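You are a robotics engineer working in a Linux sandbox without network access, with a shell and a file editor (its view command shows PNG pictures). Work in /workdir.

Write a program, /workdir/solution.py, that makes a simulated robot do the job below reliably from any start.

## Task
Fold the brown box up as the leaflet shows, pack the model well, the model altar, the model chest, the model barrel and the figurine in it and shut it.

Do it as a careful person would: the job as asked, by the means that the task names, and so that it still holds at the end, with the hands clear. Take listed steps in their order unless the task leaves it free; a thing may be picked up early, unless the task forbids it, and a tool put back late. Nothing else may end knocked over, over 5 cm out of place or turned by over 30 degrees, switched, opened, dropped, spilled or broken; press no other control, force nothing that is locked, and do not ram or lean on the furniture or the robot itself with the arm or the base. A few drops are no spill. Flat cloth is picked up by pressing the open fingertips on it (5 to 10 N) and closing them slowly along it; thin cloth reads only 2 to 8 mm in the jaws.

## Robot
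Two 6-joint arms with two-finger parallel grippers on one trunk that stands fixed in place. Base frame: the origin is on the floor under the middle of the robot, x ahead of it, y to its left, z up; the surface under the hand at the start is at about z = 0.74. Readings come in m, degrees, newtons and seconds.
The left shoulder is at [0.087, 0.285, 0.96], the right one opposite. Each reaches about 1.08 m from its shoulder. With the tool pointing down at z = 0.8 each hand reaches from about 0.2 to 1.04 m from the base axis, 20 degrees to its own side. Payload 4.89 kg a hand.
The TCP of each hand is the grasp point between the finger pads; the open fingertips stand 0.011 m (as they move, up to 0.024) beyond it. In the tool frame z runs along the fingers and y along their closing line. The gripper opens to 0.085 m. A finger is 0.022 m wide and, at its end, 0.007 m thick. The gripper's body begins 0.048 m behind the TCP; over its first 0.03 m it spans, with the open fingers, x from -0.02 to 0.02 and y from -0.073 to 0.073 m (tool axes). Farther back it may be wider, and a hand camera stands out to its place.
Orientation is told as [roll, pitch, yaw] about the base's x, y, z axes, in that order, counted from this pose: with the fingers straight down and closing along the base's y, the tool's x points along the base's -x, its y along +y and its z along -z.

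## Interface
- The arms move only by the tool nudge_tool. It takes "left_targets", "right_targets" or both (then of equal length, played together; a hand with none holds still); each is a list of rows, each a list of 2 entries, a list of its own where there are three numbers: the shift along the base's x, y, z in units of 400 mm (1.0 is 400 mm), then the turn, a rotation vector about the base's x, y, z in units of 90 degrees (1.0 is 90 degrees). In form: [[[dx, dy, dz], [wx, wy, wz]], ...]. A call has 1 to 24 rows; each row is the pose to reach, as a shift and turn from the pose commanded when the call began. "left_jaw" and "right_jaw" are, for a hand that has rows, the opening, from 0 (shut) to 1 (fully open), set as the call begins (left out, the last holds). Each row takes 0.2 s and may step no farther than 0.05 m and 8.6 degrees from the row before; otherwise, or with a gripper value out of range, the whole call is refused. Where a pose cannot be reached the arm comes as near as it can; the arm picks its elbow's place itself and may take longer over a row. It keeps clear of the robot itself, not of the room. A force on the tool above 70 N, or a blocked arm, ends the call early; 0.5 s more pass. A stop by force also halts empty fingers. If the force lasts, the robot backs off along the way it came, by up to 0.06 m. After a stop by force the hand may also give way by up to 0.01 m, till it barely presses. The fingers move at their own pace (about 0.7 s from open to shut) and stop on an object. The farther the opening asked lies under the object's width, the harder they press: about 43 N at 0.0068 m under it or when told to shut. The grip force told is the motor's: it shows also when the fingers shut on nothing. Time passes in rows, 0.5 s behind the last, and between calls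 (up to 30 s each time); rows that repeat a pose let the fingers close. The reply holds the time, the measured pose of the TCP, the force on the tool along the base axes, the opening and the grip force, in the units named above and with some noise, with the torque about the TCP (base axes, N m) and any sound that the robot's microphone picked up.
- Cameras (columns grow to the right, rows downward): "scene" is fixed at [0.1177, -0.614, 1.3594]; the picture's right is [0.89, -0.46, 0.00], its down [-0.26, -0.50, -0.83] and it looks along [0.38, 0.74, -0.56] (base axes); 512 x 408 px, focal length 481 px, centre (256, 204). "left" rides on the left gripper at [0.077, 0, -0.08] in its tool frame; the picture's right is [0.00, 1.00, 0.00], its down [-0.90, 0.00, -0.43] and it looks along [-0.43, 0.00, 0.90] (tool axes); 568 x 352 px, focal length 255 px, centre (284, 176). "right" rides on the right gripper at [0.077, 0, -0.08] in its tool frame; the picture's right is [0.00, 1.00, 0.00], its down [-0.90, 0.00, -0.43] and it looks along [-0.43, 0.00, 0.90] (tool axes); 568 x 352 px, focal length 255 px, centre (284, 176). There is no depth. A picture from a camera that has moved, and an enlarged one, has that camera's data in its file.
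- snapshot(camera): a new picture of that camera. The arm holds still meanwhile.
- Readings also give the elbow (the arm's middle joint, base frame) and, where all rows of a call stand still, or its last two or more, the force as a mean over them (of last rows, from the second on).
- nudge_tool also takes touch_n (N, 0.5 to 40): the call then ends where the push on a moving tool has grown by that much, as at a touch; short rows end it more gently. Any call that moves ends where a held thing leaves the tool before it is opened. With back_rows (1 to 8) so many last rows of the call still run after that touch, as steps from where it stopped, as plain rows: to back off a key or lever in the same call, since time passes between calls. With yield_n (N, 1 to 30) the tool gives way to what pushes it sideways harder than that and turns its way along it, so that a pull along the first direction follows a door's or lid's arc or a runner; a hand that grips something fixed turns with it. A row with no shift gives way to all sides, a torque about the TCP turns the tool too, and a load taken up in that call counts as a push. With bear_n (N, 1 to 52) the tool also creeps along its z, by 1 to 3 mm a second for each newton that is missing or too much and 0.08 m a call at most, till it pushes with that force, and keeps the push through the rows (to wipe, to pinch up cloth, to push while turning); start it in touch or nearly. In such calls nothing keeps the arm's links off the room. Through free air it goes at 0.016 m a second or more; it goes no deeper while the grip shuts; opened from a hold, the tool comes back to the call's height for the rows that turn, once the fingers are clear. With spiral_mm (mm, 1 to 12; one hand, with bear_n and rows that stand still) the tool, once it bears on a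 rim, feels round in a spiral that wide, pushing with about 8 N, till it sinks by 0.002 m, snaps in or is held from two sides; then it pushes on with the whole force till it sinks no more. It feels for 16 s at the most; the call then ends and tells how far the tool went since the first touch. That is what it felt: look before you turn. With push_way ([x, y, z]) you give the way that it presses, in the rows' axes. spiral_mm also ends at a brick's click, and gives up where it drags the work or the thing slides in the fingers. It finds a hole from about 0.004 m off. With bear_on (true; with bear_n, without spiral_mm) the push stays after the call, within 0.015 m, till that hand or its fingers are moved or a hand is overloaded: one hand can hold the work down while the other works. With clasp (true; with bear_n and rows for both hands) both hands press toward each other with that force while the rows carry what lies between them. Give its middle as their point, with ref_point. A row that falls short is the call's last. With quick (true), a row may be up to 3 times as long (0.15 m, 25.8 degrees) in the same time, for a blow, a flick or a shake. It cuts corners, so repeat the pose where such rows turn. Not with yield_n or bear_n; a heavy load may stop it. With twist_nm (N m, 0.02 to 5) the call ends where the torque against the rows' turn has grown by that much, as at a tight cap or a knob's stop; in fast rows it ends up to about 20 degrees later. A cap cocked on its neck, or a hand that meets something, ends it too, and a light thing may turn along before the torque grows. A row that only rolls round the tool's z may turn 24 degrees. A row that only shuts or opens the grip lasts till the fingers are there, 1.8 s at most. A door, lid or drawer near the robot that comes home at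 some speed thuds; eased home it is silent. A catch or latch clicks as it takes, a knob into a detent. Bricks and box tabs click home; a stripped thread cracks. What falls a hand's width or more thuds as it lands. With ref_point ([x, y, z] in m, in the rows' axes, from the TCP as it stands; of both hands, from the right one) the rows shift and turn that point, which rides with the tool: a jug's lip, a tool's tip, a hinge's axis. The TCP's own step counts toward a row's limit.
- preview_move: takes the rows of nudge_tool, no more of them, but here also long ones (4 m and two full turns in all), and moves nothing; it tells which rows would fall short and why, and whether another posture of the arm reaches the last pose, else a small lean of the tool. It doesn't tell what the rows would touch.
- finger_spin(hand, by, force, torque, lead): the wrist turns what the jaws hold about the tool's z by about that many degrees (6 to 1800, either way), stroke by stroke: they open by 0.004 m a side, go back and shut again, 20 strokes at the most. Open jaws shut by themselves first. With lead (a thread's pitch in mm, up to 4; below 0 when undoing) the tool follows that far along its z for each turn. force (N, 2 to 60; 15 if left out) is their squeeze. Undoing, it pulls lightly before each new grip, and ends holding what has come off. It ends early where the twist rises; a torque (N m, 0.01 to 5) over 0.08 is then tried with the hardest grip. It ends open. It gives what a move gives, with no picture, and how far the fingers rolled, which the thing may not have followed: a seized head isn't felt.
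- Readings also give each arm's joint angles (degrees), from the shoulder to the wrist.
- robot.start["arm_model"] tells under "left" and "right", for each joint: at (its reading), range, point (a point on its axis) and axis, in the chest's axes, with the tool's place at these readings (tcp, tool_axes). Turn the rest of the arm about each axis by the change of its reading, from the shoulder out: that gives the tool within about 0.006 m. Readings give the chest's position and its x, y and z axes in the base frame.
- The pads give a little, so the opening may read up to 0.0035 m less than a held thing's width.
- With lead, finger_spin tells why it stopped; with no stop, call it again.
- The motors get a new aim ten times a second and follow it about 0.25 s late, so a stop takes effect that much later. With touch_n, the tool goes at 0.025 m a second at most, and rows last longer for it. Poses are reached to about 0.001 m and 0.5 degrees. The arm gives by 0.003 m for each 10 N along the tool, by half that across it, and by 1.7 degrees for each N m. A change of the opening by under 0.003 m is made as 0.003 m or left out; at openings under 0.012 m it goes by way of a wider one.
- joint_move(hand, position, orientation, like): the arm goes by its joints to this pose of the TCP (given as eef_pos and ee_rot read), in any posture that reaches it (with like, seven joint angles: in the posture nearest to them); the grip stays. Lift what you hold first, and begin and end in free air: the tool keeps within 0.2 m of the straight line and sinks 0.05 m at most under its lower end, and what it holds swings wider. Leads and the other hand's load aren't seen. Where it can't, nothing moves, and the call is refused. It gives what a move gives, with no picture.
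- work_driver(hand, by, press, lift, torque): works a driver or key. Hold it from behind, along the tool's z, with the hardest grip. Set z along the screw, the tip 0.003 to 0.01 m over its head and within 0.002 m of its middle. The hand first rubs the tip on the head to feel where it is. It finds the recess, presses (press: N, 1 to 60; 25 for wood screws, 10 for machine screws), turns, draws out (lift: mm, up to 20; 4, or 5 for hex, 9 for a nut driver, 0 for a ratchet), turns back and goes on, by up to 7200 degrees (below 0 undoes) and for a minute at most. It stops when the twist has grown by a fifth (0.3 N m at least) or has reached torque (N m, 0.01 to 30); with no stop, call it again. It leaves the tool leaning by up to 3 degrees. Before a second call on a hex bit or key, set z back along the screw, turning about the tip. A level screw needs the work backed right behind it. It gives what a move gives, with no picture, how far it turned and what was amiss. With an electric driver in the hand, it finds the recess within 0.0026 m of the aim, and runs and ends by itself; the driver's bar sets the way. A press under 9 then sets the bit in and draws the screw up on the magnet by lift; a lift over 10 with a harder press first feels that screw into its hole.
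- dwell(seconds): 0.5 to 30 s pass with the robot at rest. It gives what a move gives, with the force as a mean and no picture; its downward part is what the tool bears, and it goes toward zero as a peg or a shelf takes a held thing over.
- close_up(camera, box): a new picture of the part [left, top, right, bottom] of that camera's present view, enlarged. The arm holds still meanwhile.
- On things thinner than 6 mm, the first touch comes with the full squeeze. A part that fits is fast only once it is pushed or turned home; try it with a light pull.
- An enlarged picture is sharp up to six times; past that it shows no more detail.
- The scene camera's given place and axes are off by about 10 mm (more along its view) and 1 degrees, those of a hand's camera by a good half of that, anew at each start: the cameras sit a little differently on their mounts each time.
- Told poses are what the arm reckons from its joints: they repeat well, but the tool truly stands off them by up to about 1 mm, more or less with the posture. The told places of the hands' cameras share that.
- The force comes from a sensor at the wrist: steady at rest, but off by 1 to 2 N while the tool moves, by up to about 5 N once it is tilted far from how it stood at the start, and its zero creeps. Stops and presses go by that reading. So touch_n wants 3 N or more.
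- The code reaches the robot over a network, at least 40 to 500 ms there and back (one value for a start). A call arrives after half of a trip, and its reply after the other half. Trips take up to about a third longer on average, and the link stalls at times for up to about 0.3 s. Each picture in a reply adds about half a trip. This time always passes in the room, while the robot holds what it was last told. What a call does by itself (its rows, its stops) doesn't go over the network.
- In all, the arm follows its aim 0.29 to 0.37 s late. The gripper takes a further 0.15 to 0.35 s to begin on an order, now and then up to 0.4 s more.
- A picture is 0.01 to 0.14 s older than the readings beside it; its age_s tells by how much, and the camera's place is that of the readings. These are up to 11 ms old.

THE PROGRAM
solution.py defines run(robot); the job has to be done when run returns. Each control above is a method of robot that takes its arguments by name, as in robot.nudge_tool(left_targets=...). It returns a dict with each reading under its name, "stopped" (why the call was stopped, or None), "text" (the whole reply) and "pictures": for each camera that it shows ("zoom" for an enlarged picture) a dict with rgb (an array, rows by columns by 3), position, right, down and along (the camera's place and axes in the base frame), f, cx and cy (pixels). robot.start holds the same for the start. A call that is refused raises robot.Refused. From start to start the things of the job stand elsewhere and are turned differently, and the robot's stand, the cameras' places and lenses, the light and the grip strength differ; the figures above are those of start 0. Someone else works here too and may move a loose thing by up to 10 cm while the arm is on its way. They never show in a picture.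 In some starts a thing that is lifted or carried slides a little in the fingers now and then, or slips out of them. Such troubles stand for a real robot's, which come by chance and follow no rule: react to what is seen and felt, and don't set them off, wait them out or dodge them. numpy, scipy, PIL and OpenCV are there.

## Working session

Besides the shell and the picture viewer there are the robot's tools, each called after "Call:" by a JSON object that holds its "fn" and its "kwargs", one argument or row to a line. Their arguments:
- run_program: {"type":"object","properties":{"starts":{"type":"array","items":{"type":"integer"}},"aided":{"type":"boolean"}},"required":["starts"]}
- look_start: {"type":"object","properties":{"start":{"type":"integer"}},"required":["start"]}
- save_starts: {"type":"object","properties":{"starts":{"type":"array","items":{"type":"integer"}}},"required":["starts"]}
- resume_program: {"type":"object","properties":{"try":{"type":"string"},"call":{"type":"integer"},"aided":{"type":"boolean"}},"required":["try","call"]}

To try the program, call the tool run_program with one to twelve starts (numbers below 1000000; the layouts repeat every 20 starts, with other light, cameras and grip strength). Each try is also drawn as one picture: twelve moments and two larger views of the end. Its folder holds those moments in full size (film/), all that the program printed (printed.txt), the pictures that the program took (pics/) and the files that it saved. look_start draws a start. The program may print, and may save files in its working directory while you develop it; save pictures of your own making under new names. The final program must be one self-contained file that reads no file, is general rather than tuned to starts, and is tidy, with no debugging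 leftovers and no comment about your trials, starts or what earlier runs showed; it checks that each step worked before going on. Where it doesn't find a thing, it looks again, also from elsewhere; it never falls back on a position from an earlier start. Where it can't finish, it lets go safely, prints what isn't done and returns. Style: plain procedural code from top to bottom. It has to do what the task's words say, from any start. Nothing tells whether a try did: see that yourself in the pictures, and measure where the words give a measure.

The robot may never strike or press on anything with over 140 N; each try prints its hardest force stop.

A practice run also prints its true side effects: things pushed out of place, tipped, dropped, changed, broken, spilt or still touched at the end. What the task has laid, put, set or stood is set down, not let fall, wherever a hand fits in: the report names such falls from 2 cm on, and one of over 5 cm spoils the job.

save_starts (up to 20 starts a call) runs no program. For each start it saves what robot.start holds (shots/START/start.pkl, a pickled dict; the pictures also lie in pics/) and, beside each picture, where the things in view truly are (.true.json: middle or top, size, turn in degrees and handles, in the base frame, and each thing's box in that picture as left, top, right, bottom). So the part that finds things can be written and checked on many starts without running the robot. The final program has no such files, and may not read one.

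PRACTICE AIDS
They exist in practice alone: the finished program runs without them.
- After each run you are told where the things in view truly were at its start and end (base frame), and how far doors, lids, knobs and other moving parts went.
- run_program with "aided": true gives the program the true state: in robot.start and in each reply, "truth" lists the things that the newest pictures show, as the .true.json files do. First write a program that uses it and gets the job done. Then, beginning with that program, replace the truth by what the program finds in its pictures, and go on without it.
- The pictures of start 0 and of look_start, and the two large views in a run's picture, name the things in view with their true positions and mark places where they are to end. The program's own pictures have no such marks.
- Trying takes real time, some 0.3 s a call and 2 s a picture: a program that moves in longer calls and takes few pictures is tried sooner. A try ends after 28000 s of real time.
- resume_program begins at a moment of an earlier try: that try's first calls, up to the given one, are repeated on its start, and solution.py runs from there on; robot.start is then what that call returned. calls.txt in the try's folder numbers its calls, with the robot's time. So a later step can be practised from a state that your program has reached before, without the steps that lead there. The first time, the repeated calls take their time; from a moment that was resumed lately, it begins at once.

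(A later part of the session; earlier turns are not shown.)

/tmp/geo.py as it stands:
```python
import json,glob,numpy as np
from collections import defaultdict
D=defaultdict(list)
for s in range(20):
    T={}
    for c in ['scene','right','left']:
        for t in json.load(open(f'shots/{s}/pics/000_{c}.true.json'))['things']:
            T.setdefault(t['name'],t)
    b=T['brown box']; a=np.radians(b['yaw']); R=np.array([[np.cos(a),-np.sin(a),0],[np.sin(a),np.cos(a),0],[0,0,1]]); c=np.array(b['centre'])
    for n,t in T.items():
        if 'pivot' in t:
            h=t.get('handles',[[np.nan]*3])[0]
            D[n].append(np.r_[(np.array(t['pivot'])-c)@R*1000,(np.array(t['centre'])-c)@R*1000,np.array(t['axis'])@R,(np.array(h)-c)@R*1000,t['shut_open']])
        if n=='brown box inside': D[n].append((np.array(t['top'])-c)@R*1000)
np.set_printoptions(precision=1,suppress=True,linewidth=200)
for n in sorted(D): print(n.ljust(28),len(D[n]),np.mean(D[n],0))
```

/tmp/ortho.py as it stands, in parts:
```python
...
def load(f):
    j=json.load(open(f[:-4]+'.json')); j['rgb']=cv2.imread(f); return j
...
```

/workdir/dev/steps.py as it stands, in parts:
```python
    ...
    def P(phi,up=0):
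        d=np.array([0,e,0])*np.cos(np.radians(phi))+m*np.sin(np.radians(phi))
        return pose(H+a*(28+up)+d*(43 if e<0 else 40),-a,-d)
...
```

View /tmp/m.png

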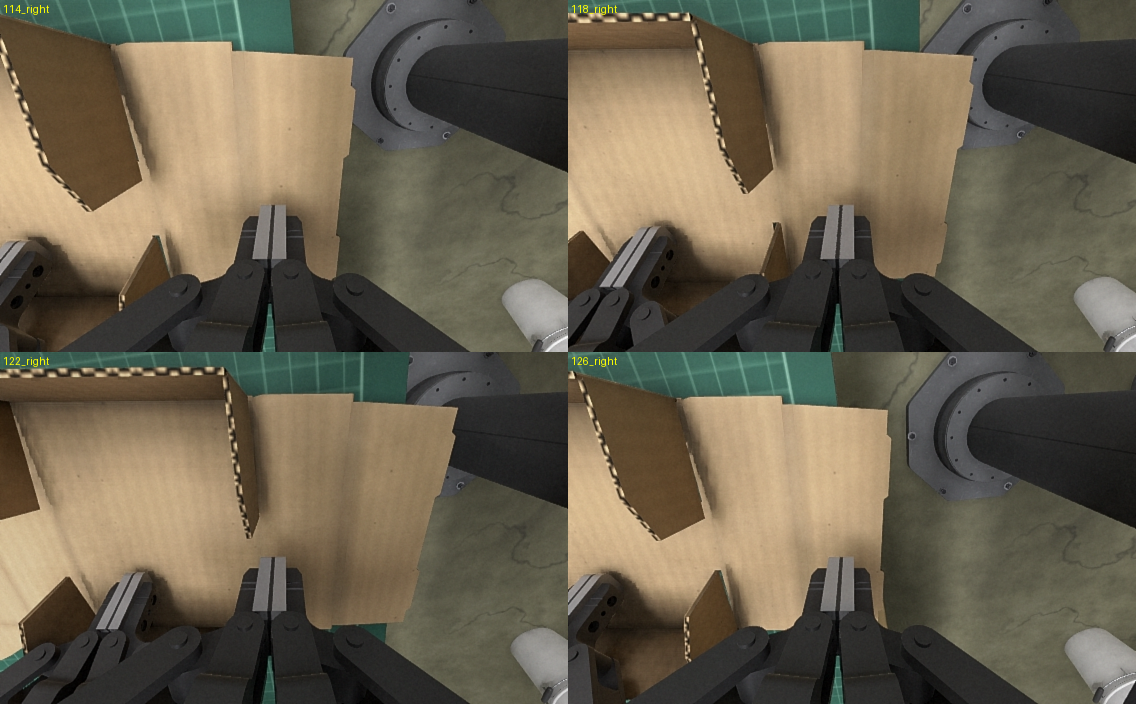

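```bash
cd /workdir; ls; cat dev/lib0.py; cat dev/steps.py; cat dev/e6.py; ls runs | tail -5
```

```text
dev
pics
runs
shots
solution.py
start0
import numpy as np, cv2, time
from scipy.spatial.transform import Rotation as Rot
np.set_printoptions(precision=1,suppress=True,linewidth=200)
R0=np.diag([-1.,1.,-1.])
S={}
HANDS=('left','right')
TIP=0.024
def rv(v): return Rot.from_rotvec(np.radians(np.asarray(v,float))).as_matrix()
def unit(v): v=np.asarray(v,float); return v/np.linalg.norm(v)
def measured(h):
    r=S['r']; return np.array(r[h+'_eef_pos']), Rot.from_euler('xyz',r[h+'_ee_rot'],degrees=True).as_matrix()@R0
def init(robot):
    S['robot']=robot; S['r']=robot.start if 'right_eef_pos' in robot.start else robot.dwell(seconds=0.5); S['cmd']={h:measured(h) for h in HANDS}; S['t0']=time.time()
def force(h): return np.array(S['r'][h+'_force'])
def between(a,b,t):
    return a[0]+(b[0]-a[0])*t, Rot.from_rotvec(Rot.from_matrix(b[1]@a[1].T).as_rotvec()*t).as_matrix()@a[1]
def span(a,b): return np.linalg.norm(b[0]-a[0]), np.degrees(Rot.from_matrix(b[1]@a[1].T).magnitude())
def move(paths,step=0.04,turn=8.0,jaw=None,**opt):
    paths={h:([p] if isinstance(p,tuple) else list(p)) for h,p in paths.items()}
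    n=max(len(p) for p in paths.values())
    rows={h:[] for h in paths}; last={h:S['cmd'][h] for h in paths}
    for i in range(n):
        nxt={h:p[min(i,len(p)-1)] for h,p in paths.items()}
        k=max(1,*[int(np.ceil(max(span(last[h],nxt[h])[0]/step,span(last[h],nxt[h])[1]/turn)-1e-6)) for h in paths])
        for h in paths: rows[h]+=[between(last[h],nxt[h],(j+1)/k) for j in range(k)]
        last=nxt
    n=len(next(iter(rows.values())))
    for i in range(0,n,24):
        a=dict(opt)
        for h in paths:
            p0,Q0=S['cmd'][h]
            a[h+'_targets']=[[((p-p0)/0.4).tolist(),(Rot.from_matrix(Q@Q0.T).as_rotvec()/(np.pi/2)).tolist()] for p,Q in rows[h][i:i+24]]
            if jaw and h in jaw: a[h+'_jaw']=float(jaw[h])
        r=S['r']=S['robot'].nudge_tool(**a)
        for h in paths: S['cmd'][h]=rows[h][i:i+24][-1]
        extra=[l for l in r['text'].split('\n') if not any(l.startswith(k) for k in ('time','left_','right_','chest','left joints','right joints'))]
        extra=[e[:110] for e in extra if "as much as was asked" not in e and "stops so far" not in e]
        if extra: print("   >>",extra)
        if r['stopped'] or 'bear_n' in opt:
            for h in paths: S['cmd'][h]=measured(h)
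            if r['stopped']: return r['stopped']
    return None
def truth(r=None): return {t['name'].replace('brown box ',''):t for t in (r or S['r'])['truth']}
def angles(r=None): return {n:t['now'] for n,t in truth(r).items() if 'now' in t}
def set_box(c,yaw): S['c']=np.array([c[0],c[1],0.74]); S['B']=rv([0,0,yaw])
def W(p): return S['c']+S['B']@(np.asarray(p,float)/1000)
def inbox(p): return S['B'].T@(np.asarray(p)-S['c'])*1000
def frame(z,x):
    z=unit(z); x=np.asarray(x,float); x=unit(x-z*(x@z)); return np.column_stack([x,np.cross(z,x),z])
def pose(tip,z,x,off=(0,0,24)):
    Q=S['B']@frame(z,x); return W(tip)-Q@(np.asarray(off,float)/1000),Q
def tip(h,off=(0,0,24)):
    p,Q=measured(h); return inbox(p+Q@(np.asarray(off,float)/1000))
def shifted(h,d): p,Q=S['cmd'][h]; return p+S['B']@(np.asarray(d,float)/1000),Q
def rep(tag,h=None):
    s=tag+' t=%.1f '%S['r']['time']
    for k in ([h] if h else HANDS): s+=f" {k[0]} tip{tip(k)} F{S['B'].T@force(k)}"
    if 'truth' in S['r']: s+=' '+' '.join(f"{''.join(w[0] for w in n.split())}:{a:.0f}" for n,a in sorted(angles().items()) if abs(a)>0.5 and (n not in S.get('seen',{}) or abs(a-S['seen'][n])>1.5 or n in S.get('always',())))
    if 'truth' in S['r']: S.setdefault('seen',{}).update({n:a for n,a in angles().items() if abs(a-S.get('seen',{}).get(n,0))>1.5})
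    print(s)
def project(pic,P):
    d=np.asarray(P,float)-pic['position']; z=d@np.array(pic['along'])
    return np.stack([pic['f']*(d@np.array(pic['right']))/z+pic['cx'],pic['f']*(d@np.array(pic['down']))/z+pic['cy']],-1)
def zoom(p=(0,0,20),r=0.16):
    pic=S['robot'].start['pictures']['scene'] if 'scene' not in S else S['scene']
    u,v=project(pic,W(p)); w=pic['f']*r/np.linalg.norm(W(p)-pic['position'])
    x=S['robot'].close_up(camera='scene',box=[int(max(0,u-w)),int(max(0,v-.8*w)),int(min(512,u+w)),int(min(408,v+.8*w))])
    if 'truth' in x: S['r']['truth']=x['truth']
    return x

def sync(h):
    p,Q=measured(h); d=span(S['cmd'][h],(p,Q))
    if d[0]>0.0012 or d[1]>0.6: print('   sync',h,(p-S['cmd'][h][0])*1000,'%.1f'%d[1])
    S['cmd'][h]=(p,Q)
def snap(h):
    x=S['robot'].snapshot(camera=h)
    if 'truth' in x: S['r']['truth']=x['truth']
    return x['pictures'][h]
DOWN=np.array([0,0,-1.]); UP=-DOWN
def hand_at(s): return 'left' if (S['B']@[s,0,0])[1]>0 else 'right'
def box_from_truth():
    T=truth(); b=T['brown box']; yaw=b['yaw']
    set_box(b['centre'],yaw)
    ref={'back wall':(0,60.6),'front wall':(0,-60.6),'left side':(-76.2,0),'right side':(76.2,0)}
    A=[(0,0)];Bq=[b['centre'][:2]]
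    for n,p in ref.items():
        if n in T: A.append(p);Bq.append(T[n]['pivot'][:2])
    A=np.array(A)/1000;Bq=np.array(Bq)
    if len(A)>3:
        a=A-A.mean(0);q=Bq-Bq.mean(0); y=np.degrees(np.arctan2((a[:,0]*q[:,1]-a[:,1]*q[:,0]).sum(),(a*q).sum())); yaw=(yaw+y)/2
    R=rv([0,0,yaw])[:2,:2]; set_box((Bq-A@R.T).mean(0),yaw); print('box',S['c']*1000,yaw)
def lean(s,deg): a=np.radians(deg); return np.array([-s*np.sin(a),0,-np.cos(a)])
def rise(h,z=110):
    t=inbox(S['cmd'][h][0]); 
    if t[2]<z+24: move({h:[shifted(h,(0,0,z+24-t[2]))]*2})
    sync(h)
def hold(s,x,y,tilt=20):
    h=hand_at(s); P=lambda z: pose((x,y,z),lean(s,tilt),(s,0,0))
    z0=1.6+11*np.sin(np.radians(tilt))
    move({h:[P(110),P(z0+5)]},jaw={h:0})
    move({h:P(z0-8)},step=0.003,touch_n=4)
    move({h:[S['cmd'][h]]*6},bear_n=25,bear_on=True,push_way=[0,0,-1])
def fold_flap(h,H,n,L,top,dwell=8):
    H=np.array([H[0],H[1],0.]); n=np.array([n[0],n[1],0.])
    P=lambda d,z: pose(H+n*d+UP*z,DOWN,n,off=(-11,0,24))
    sn=lambda a: np.sin(np.radians(a)); cs=lambda a: np.cos(np.radians(a))
    move({h:[P(L+6,110),P(L+6,8)]},jaw={h:0})
    for k in range(3):
        c=3+k
        move({h:[P(L+6,4),P(L+5,-1.5),P(L+5,-1.5),P(L+1,-1.5)]+[P((L-c)*cs(a),-1.5+(L-c)*sn(a)) for a in (0,0,2,4,7,10,15,20,25,30,35)]},step=0.005)
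        f=(S['B'].T@force(h))@n; rep('lifted %.1f'%f,h)
        if f>3: break
        move({h:[P(L+6,35),P(L+6,8)]})
    r=L-9
    path=[P(L+4,L*sn(30)),P(L+4,1.5)]+[P((L-1)*cs(a)+0.8*sn(a),np.clip(L*sn(a)-7,1.5,r)) for a in range(10,91,8)]
    path+=[P(r*cs(a)+0.8*sn(a),0.8+r*sn(a)-0.8*cs(a)) for a in np.linspace(98,top,7)]
    move({h:path},step=0.012); 
    S['r']=S['robot'].dwell(seconds=dwell); rep('over',h)
    move({h:[P(r*cs(a)+0.8*sn(a),0.8+r*sn(a)-0.8*cs(a)) for a in np.linspace(top,90,4)]+[P(L*cs(60)+3,r+3),P(L*cs(60)+3,110)]}); rep('set',h)
def sides():
    for s in (-1,1):
        hold(-s,-s*25,0)
        fold_flap(hand_at(s),(s*76.2,0),(s,0),48.8,140)
        if s==-1: unhold(-s)
def unhold(s):
    h=hand_at(s); move({h:[shifted(h,(0,0,25))]*2}); sync(h); move({h:[pose((s*60,0,110),lean(s,20),(s,0,0)),pose((s*130,0,120),DOWN,(s,0,0))]})

def fold_ear(s,e,top=148,dwell=8):
    h=hand_at(s); sg=np.radians(84)
    a=np.array([s*np.cos(sg),0,np.sin(sg)]); m=np.array([-s*np.sin(sg),0,np.cos(sg)]); H=np.array([s*76.2,e*57.8,0.8])
    def P(phi,up=0):
        d=np.array([0,e,0])*np.cos(np.radians(phi))+m*np.sin(np.radians(phi))
        return pose(H+a*(28+up)+d*(43 if e<0 else 40),-a,-d)
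    move({h:[pose((s*110,0,110),DOWN,(s,0,0)),P(0,70)]},jaw={h:0.35})
    move({h:P(0)},step=0.025)
    move({h:[P(0)]*4},jaw={h:0}); rep('grip op %.1f'%(S['r'][h+'_opening']*1000),h)
    for rng in ((8,48),(56,96),(104,top)):
        move({h:[P(x) for x in np.linspace(rng[0],rng[1],7)]}); rep('ear',h)
    S['r']=S['robot'].dwell(seconds=dwell)
    move({h:[P(x) for x in np.linspace(top,88,9)]}); rep('back',h)
    move({h:[P(88)]*3},jaw={h:0.2}); move({h:P(88,70)}); rep('set',h)
def ears():
    for s in (1,-1):
        if s==-1: unhold(s); hold(-s,-s*25,0)
        for e in (-1,1): fold_ear(s,e)
        move({hand_at(s):pose((s*130,0,120),DOWN,(s,0,0))}); snap(hand_at(s))
def tipz(w): return np.sqrt(57.5**2-(w/2-5.7)**2)-33.2
def front(s=1):
    h=hand_at(s); hold(-s,-s*30,18)
    sn=lambda a: np.sin(np.radians(a)); cs=lambda a: np.cos(np.radians(a))
    P=lambda y,z: pose((s*0,y-7.5,z),DOWN,(s,0,0))
    move({h:[P(-168,110),P(-168,8)]},jaw={h:0}); snap(h)
    move({h:[P(-168,4),P(-167,-1.5),P(-167,-1.5),P(-163,-1.5)]},step=0.005); rep('pre',h)
    L=49
    for aa in ((0,0,2,4,7,10,15,20,25,30,35),(40,45,50),(55,60,65)):
        move({h:[P(-112-(L-2.5)*cs(a),-1.5+(L-2.5)*sn(a)) for a in aa]},step=0.005); rep('lift',h)
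    for y,z in ((-128,34),(-124,26),(-118,20),(-110,22),(-100,27),(-90,32),(-80,36),(-70,38),(-62,38)):
        move({h:P(y,z)},step=0.006); rep('push',h)
        if y in (-118,-90,-62): snap(h)
    S['r']=S['robot'].dwell(seconds=5); 
    move({h:P(-130,38)},step=0.01); rep('released',h); snap(h)
def run(robot):
    init(robot); S['r']=dict(S['r']); 
    if 'right_eef_pos' not in S['r']: S['r']=robot.dwell(seconds=0.5)
    snap('right'); box_from_truth()
    S['always']=('front wall','wall top','inner wall'); front()
011_start17
012_start17
013_start4
014_start4
015_start4
```

```bash
cd /workdir; cat runs/015_start4/printed.txt | head -60; echo ----; cat runs/014_start4/printed.txt | head -60; ls runs/015_start4 runs/015_start4/pics; cat dev/e5.py; cat dev/mont.py; cat /tmp/ortho.py
```

```text
box [537.4 -48.8 740. ] -95.83469808393643
pre t=213.2  r tip[  -0.1 -170.2    0. ] F[-0.6 -0.5 -0.4] lbe:88 lfe:87 ls:82 rbe:88 rfe:87
lift t=216.2  r tip[  -0.3 -157.1   26.7] F[-0.2 -0.6 -0.9] 
lift t=217.7  r tip[  -0.2 -148.7   35.3] F[-0.4 -0.4 -0.6] 
lift t=219.2  r tip[  -0.4 -138.6   41.3] F[-0.5 -0.2 -0.2] 
push t=220.4  r tip[   0.  -135.1   35.6] F[-0.4 -0.  -0.1] 
push t=221.7  r tip[   0.2 -131.4   27.4] F[-0.4 -0.3 -0.4] 
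push t=222.9  r tip[   0.3 -125.    21.2] F[-0.6 -0.6 -0.1] 
push t=224.5  r tip[  -0.1 -117.2   22.7] F[-0.3 -0.5 -0.7] 
push t=225.8  r tip[   0.1 -107.3   28.6] F[-0.2 -0.5 -0.3] 
push t=227.0  r tip[ -0.1 -97.4  33.3] F[-0.7 -0.3 -0.4] 
push t=228.7  r tip[ -0.1 -87.1  36.8] F[-0.2 -0.5 -0.5] 
push t=229.9  r tip[ -0.3 -77.6  39.3] F[-0.4 -0.4 -0.4] 
push t=231.2  r tip[ -0.  -68.9  39.2] F[-0.6 -0.5 -0.2] 
released t=239.8  r tip[   0.1 -137.    39.1] F[-0.2  0.3 -0.5] 
----
box [537.4 -48.8 740. ] -95.83469808393643
pre t=214.0  r tip[  -0.2 -170.2   -0.4] F[-0.4 -0.5 -0.3] lbe:88 lfe:87 ls:82 rbe:88 rfe:87
lift t=215.6  r tip[   0.4 -166.     3.1] F[-1.1 -2.6 -0.3] fw:2 lbe:88 lfe:87 ls:82 rbe:88 rfe:87
lift t=217.0  r tip[   0.5 -164.9   11.7] F[ 0.8 -3.6 -0.6] fw:4 iw:3 lbe:88 lfe:87 ls:82 rbe:88 rfe:87 wt:3
lift t=218.7  r tip[   0.5 -159.2   26.3] F[ 0.7 -7.9  1.1] fw:4 iw:12 lbe:88 lfe:87 ls:82 rbe:88 rfe:87 wt:12
down t=219.9  r tip[  -0.3 -172.1    2.8] F[-0.4 -0.2  0.2] lbe:88 lfe:87 ls:82 rbe:88 rfe:87
push t=221.2  r tip[  -0.2 -164.9    5.2] F[-0.5 -0.2 -0.5] lbe:88 lfe:87 ls:82 rbe:88 rfe:87
push t=222.4  r tip[   0.4 -157.2   13.3] F[-0.4 -0.6 -0.6] lbe:88 lfe:87 ls:82 rbe:88 rfe:87
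push t=223.7  r tip[   0.2 -147.3   18.9] F[-0.5 -0.2 -0.5] lbe:88 lfe:87 ls:82 rbe:88 rfe:87
push t=224.9  r tip[   0.3 -136.9   21.4] F[-0.1 -0.7 -0.3] lbe:88 lfe:87 ls:82 rbe:88 rfe:87
push t=226.2  r tip[   0.2 -127.3   23.2] F[-0.7 -0.3 -0.6] lbe:88 lfe:87 ls:82 rbe:88 rfe:87
push t=227.8  r tip[   0.  -116.9   26.2] F[-0.5 -0.2  0. ] lbe:88 lfe:87 ls:82 rbe:88 rfe:87
push t=229.1  r tip[   0.1 -107.7   29.8] F[-0.5 -0.4 -0.5] lbe:88 lfe:87 ls:82 rbe:88 rfe:87
push t=230.3  r tip[ -0.  -97.3  34.8] F[-0.7 -0.4 -0.5] lbe:88 lfe:87 ls:82 rbe:88 rfe:87
push t=231.9  r tip[  0.2 -87.3  39.4] F[-0.2 -0.5 -0.7] lbe:88 lfe:87 ls:82 rbe:88 rfe:87
push t=233.2  r tip[ -0.2 -77.8  40.6] F[-0.6 -0.2 -0.5] lbe:88 lfe:87 ls:82 rbe:88 rfe:87
push t=234.4  r tip[  0.3 -69.6  41. ] F[-0.6 -0.5 -0.6] lbe:88 lfe:87 ls:82 rbe:88 rfe:87
runs/015_start4:
calls.txt
film
film.png
pics
printed.txt
solution.py

runs/015_start4/pics:
099_right.json
099_right.png
105_right.json
105_right.png
114_right.json
114_right.png
118_right.json
118_right.png
122_right.json
122_right.png
126_right.json
126_right.png
def run(robot):
    init(robot); box_from_truth()
    move({h:pose((s*200,0,150),DOWN,(s,0,0)) for s in (-1,1) for h in [hand_at(s)]},jaw={'left':0,'right':0})
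    snap('right')
    sides()
    snap('right')
    ears()
    unhold(1); snap('right')
import sys,glob
from PIL import Image
# mont.py rundir pattern [cols] [from] [to] [scale]
d=sorted(glob.glob('/workdir/runs/*'))[-1] if sys.argv[1]=='last' else glob.glob('/workdir/runs/'+sys.argv[1]+'*')[0]
fs=sorted(glob.glob(d+'/pics/*'+sys.argv[2]+'.png')); fs=[f for f in fs if '/000_' not in f]
c=int(sys.argv[3]) if len(sys.argv)>3 else 3
if len(sys.argv)>5: fs=fs[int(sys.argv[4]):int(sys.argv[5])]
sc=float(sys.argv[6]) if len(sys.argv)>6 else 1
from PIL import ImageDraw
ims=[Image.open(f).convert('RGB') for f in fs]
w=int(max(i.size[0] for i in ims)*sc); h=int(max(i.size[1] for i in ims)*sc)
M=Image.new('RGB',(w*min(c,len(ims)),h*((len(ims)+c-1)//c)))
for k,(i,f) in enumerate(zip(ims,fs)):
    i=i.resize((int(i.size[0]*sc),int(i.size[1]*sc)),Image.LANCZOS); ImageDraw.Draw(i).text((3,3),f.split('/')[-1][:-4],fill=(255,255,0)); M.paste(i,((k%c)*w,(k//c)*h))
M.save('/tmp/m.png'); print(d,len(fs),M.size)
import json,glob,numpy as np,cv2
def load(f):
    j=json.load(open(f[:-4]+'.json')); j['rgb']=cv2.imread(f); return j
def ortho(p,c,yaw,res=0.00033,z=0.7418,xr=(-.15,.15),yr=(-.19,.29)):
    a=np.radians(yaw); X,Y=np.meshgrid(np.arange(xr[0],xr[1],res),np.arange(yr[1],yr[0],-res))
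    P=np.stack([c[0]+X*np.cos(a)-Y*np.sin(a),c[1]+X*np.sin(a)+Y*np.cos(a),0*X+z],-1)-p['position']
    d=P@np.array(p['along']); u=p['f']*(P@np.array(p['right']))/d+p['cx']-.5; v=p['f']*(P@np.array(p['down']))/d+p['cy']-.5
    return cv2.remap(p['rgb'],u.astype('f4'),v.astype('f4'),cv2.INTER_LINEAR)
if __name__=='__main__':
    fs=sorted(glob.glob('runs/004_start15/pics/*zoom.png'))
    out=None
    for f in fs[6:]+fs[:6]:
        o=ortho(load(f),(0.607,-0.003),-113)
        if out is None: out=o
        else:
            m=cv2.erode((o.sum(-1)>0).astype('u1'),np.ones((5,5)))>0; out[m]=o[m]
    cv2.imwrite('/tmp/ortho.png',out); print(out.shape)
```

View /workdir/start0/pics/000_scene.png

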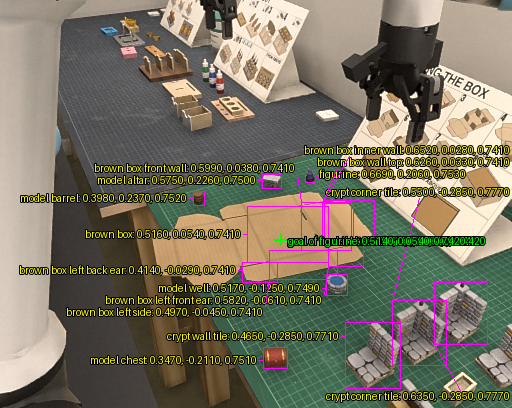

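```bash
cd /workdir; ls shots/4 shots/4/pics; ls dev /tmp/*.py; python3 - <<'E'
import json,glob
for s in (4,):
    T={}
    for f in glob.glob(f'shots/{s}/pics/*.true.json'):
        j=json.load(open(f))
        for t in (j if isinstance(j,list) else j.get('things',j)): T[t['name']+str(t.get('centre',''))]=t
    for k,t in T.items(): print({a:b for a,b in t.items() if a!='box'} if 'brown box ' not in k or 'lid' in k else k)
E
```

```text
shots/4:
pics
start.pkl

shots/4/pics:
000_left.json
000_left.png
000_left.true.json
000_right.json
000_right.png
000_right.true.json
000_scene.json
000_scene.png
000_scene.true.json
/tmp/geo.py
/tmp/ortho.py

dev:
e1.py
e2.py
e3.py
e4.py
e5.py
e6.py
lib0.py
mont.py
steps.py
{'name': 'brown box', 'centre': [0.536, -0.048, 0.741], 'size': [0.152, 0.121, 0.002], 'yaw': -96.0, 'tilt': 0, 'foot_top_z': [0.74, 0.742]}
{'name': 'model well', 'centre': [0.466, -0.22, 0.749], 'size': [0.035, 0.035, 0.018], 'yaw': 74.0, 'tilt': 0, 'foot_top_z': [0.74, 0.758]}
brown box inside
{'name': 'model altar', 'centre': [0.702, 0.112, 0.75], 'size': [0.038, 0.023, 0.021], 'yaw': -170.0, 'tilt': 0, 'foot_top_z': [0.74, 0.761]}
{'name': 'model chest', 'centre': [0.698, -0.25, 0.751], 'size': [0.032, 0.022, 0.022], 'yaw': -126.0, 'tilt': 0, 'foot_top_z': [0.74, 0.762]}
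{'name': 'model barrel', 'centre': [0.76, 0.11, 0.752], 'size': [0.024, 0.024, 0.024], 'yaw': 173.0, 'tilt': 0, 'foot_top_z': [0.74, 0.764]}
{'name': 'figurine', 'centre': [0.67, 0.176, 0.753], 'size': [0.023, 0.023, 0.026], 'yaw': -166.0, 'tilt': 0, 'foot_top_z': [0.74, 0.766]}
brown box left side[0.547, 0.052, 0.741]
brown box left back ear[0.631, 0.043, 0.741]
brown box left front ear[0.46, 0.061, 0.741]
{'name': 'crypt wall tile', 'centre': [0.565, -0.385, 0.771], 'size': [0.051, 0.051, 0.063], 'yaw': -87.0, 'tilt': 0, 'foot_top_z': [0.74, 0.803]}
{'name': 'crypt corner tile', 'centre': [0.65, -0.385, 0.777], 'size': [0.051, 0.051, 0.074], 'yaw': -86.0, 'tilt': 0, 'foot_top_z': [0.74, 0.814]}
brown box right back ear[0.61, -0.157, 0.741]
{'name': 'brown box left lid wing', 'centre': [0.713, 0.024, 0.741], 'handles': [[0.726, 0.038, 0.741]], 'moves': 'turns', 'axis': [0.99, -0.1, 0.0], 'pivot': [0.709, 0.006, 0.741], 'now': 0.0, 'shut_open': [90.0, 0.0]}
brown box right side[0.526, -0.148, 0.741]
{'name': 'brown box right lid wing', 'centre': [0.695, -0.155, 0.741], 'handles': [[0.705, -0.172, 0.741]], 'moves': 'turns', 'axis': [-0.99, 0.1, 0.0], 'pivot': [0.694, -0.137, 0.741], 'now': 0.0, 'shut_open': [90.0, 0.0]}
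```

```bash
cd /workdir; cp /tmp/ortho.py /tmp/geo.py dev/; cat > dev/lay.py <<'E'
import json,glob,numpy as np,cv2,pickle
half=[(0,-163.3),(60,-163.3),(70.5,-161),(73,-114.8),(77,-109.5),(77.5,-116.4),(113.5,-116.4),(123.5,-96),(125,-57.8),(125,57.8),(123.5,91),(113.5,111),(77.5,111),(72.2,112),(98,135),(108,165),(108,195),(100,218),(72.2,221.6),(60,261),(0,261)]
O=np.array(half+[(-x,y) for x,y in half[::-1]])/1000
def things(s):
    T=[]
    for f in glob.glob(f'shots/{s}/pics/*.true.json'):
        j=json.load(open(f))
        for t in (j if isinstance(j,list) else j.get('things',j)):
            if not any(u['name']==t['name'] and u.get('centre')==t.get('centre') for u in T): T.append(t)
    return T
if __name__=='__main__':
  res=0.0025; tiles=[]
  for s in range(20):
    st=pickle.load(open(f'shots/{s}/start.pkl','rb'))
    X,Y=np.meshgrid(np.arange(1.0,0.22,-res),np.arange(0.45,-0.5,-res),indexing='ij')
    out=np.zeros(X.shape+(3,),'u1')
    for c in ('scene','left','right'):
        p=st['pictures'][c]; P=np.stack([X,Y,0*X+0.74],-1)-p['position']; d=P@np.array(p['along'])
        u=p['f']*(P@np.array(p['right']))/d+p['cx']-.5; v=p['f']*(P@np.array(p['down']))/d+p['cy']-.5
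        im=p['rgb'][...,::-1].copy(); o=cv2.remap(im,u.astype('f4'),v.astype('f4'),cv2.INTER_LINEAR)
        m=(d>0)&(u>0)&(v>0)&(u<im.shape[1]-1)&(v<im.shape[0]-1)
        if c!='scene': m&=(o.max(-1)>55)&(v<270)|(out.sum(-1)==0)
        out[m]=o[m]
    px=lambda P: np.round(np.stack([(0.45-P[...,1])/res,(1.0-P[...,0])/res],-1)).astype('i4')
    info=''
    T=things(s); b=[t for t in T if t['name']=='brown box']
    if b:
        b=b[0]; a=np.radians(b['yaw']); R=np.array([[np.cos(a),-np.sin(a)],[np.sin(a),np.cos(a)]]); Q=O@R.T+b['centre'][:2]
        cv2.polylines(out,[px(Q)],True,(0,255,255),1)
        for t in T:
            if t['name'].startswith('brown') or 'size' not in t: continue
            a=np.radians(t['yaw']); Rr=np.array([[np.cos(a),-np.sin(a)],[np.sin(a),np.cos(a)]])
            q=(np.array([[1,1],[1,-1],[-1,-1],[-1,1]])*np.array(t['size'][:2])/2)@Rr.T+t['centre'][:2]
            job=t['name'] in ('model well','model altar','model chest','model barrel','figurine')
            cv2.polylines(out,[px(q)],True,(255,0,255) if job else (0,0,255),1)
            d=min(-cv2.pointPolygonTest((Q*1000).astype('f4'),tuple(map(float,p*1000)),True) for p in q)
            if d<70: info+=' %s:%.0f@%s'%(t['name'].split()[-1],d,np.round((R.T@(np.array(t['centre'][:2])-b['centre'][:2]))*1000).astype(int).tolist())
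        print(s,b['centre'][:2],b['yaw'],'x %.2f..%.2f'%(Q[:,0].min(),Q[:,0].max()),info)
    cv2.putText(out,str(s),(3,15),0,0.5,(255,255,255),1); tiles.append(out)
  cv2.imwrite('/tmp/m.png',np.vstack([np.hstack(tiles[i:i+5]) for i in range(0,20,5)]))
E
python3 dev/lay.py
```

```text
0 [0.516, 0.054] 79.0 x 0.25..0.69  well:29@[-176, -35] altar:34@[180, -25] barrel:38@[157, 151] figurine:45@[178, -121]
1 [0.594, 0.084] 63.0 x 0.33..0.77  altar:38@[184, 30] chest:46@[-182, 24] barrel:20@[160, 96] figurine:69@[208, -45]
2 [0.547, 0.012] 67.0 x 0.28..0.72  altar:24@[156, 124] chest:36@[-180, 29] figurine:44@[180, -103]
3 [0.647, -0.097] 105.0 x 0.38..0.82  well:48@[-196, 96] altar:42@[185, -101] chest:24@[-139, 237] barrel:32@[172, -15]
4 [0.536, -0.048] -96.0 x 0.37..0.80  well:33@[178, -52] altar:52@[-176, 148] chest:57@[184, 182] barrel:61@[-181, 206]
5 [0.578, -0.104] -69.0 x 0.40..0.84  well:60@[201, -109] altar:40@[-170, 174] chest:60@[203, 8] barrel:21@[-160, 65]
6 [0.501, -0.07] -58.0 x 0.33..0.75  altar:45@[-185, 114] barrel:67@[-209, 45] figurine:37@[-115, 264]
7 [0.477, 0.096] -102.0 x 0.30..0.74  altar:68@[-180, 252] chest:34@[173, 42] barrel:22@[-164, 35] figurine:16@[-156, -92]
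8 [0.621, -0.19] -34.0 x 0.46..0.83  well:-1@[-110, -139] altar:39@[-44, 318] chest:31@[-43, -214] tile:45@[91, -234] tile:59@[161, -187]
9 [0.446, -0.066] -112.0 x 0.27..0.71  well:58@[184, 180] altar:31@[-177, 25] barrel:39@[-128, -165] figurine:28@[-166, 101]
10 [0.48, -0.096] -115.0 x 0.30..0.74  well:31@[177, 107] chest:41@[156, 234] barrel:40@[-178, -83] figurine:45@[-164, -147]
11 [0.559, -0.001] -115.0 x 0.38..0.82  well:32@[176, -103] altar:63@[-188, -158] chest:31@[170, 46]
12 [0.568, -0.011] 86.0 x 0.30..0.74  well:60@[-204, 60] altar:58@[195, 46]
13 [0.511, 0.152] -71.0 x 0.34..0.78  well:47@[122, -211] barrel:28@[-169, -29] figurine:15@[-129, -139]
14 [0.456, 0.006] -96.0 x 0.29..0.72  well:55@[198, 85] altar:40@[-184, 31] chest:70@[214, -19] figurine:35@[-172, -84]
15 [0.607, -0.003] -113.0 x 0.43..0.87  altar:45@[-190, 94] barrel:34@[-173, -48] figurine:62@[-201, 9]
16 [0.508, -0.077] -102.0 x 0.34..0.78  well:29@[169, -95] altar:28@[-171, -25] chest:29@[174, -23] barrel:19@[-158, -103] figurine:45@[-137, -172]
17 [0.527, 0.038] -101.0 x 0.36..0.79  well:30@[169, 120] chest:59@[202, -12]
18 [0.594, 0.046] -82.0 x 0.42..0.86  well:4@[99, -146] altar:46@[-193, 2] chest:59@[203, -12] figurine:29@[-169, 86]
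19 [0.473, -0.027] -64.0 x 0.30..0.73  altar:33@[-169, 114] barrel:26@[29, 303] figurine:27@[-61, 304]
```

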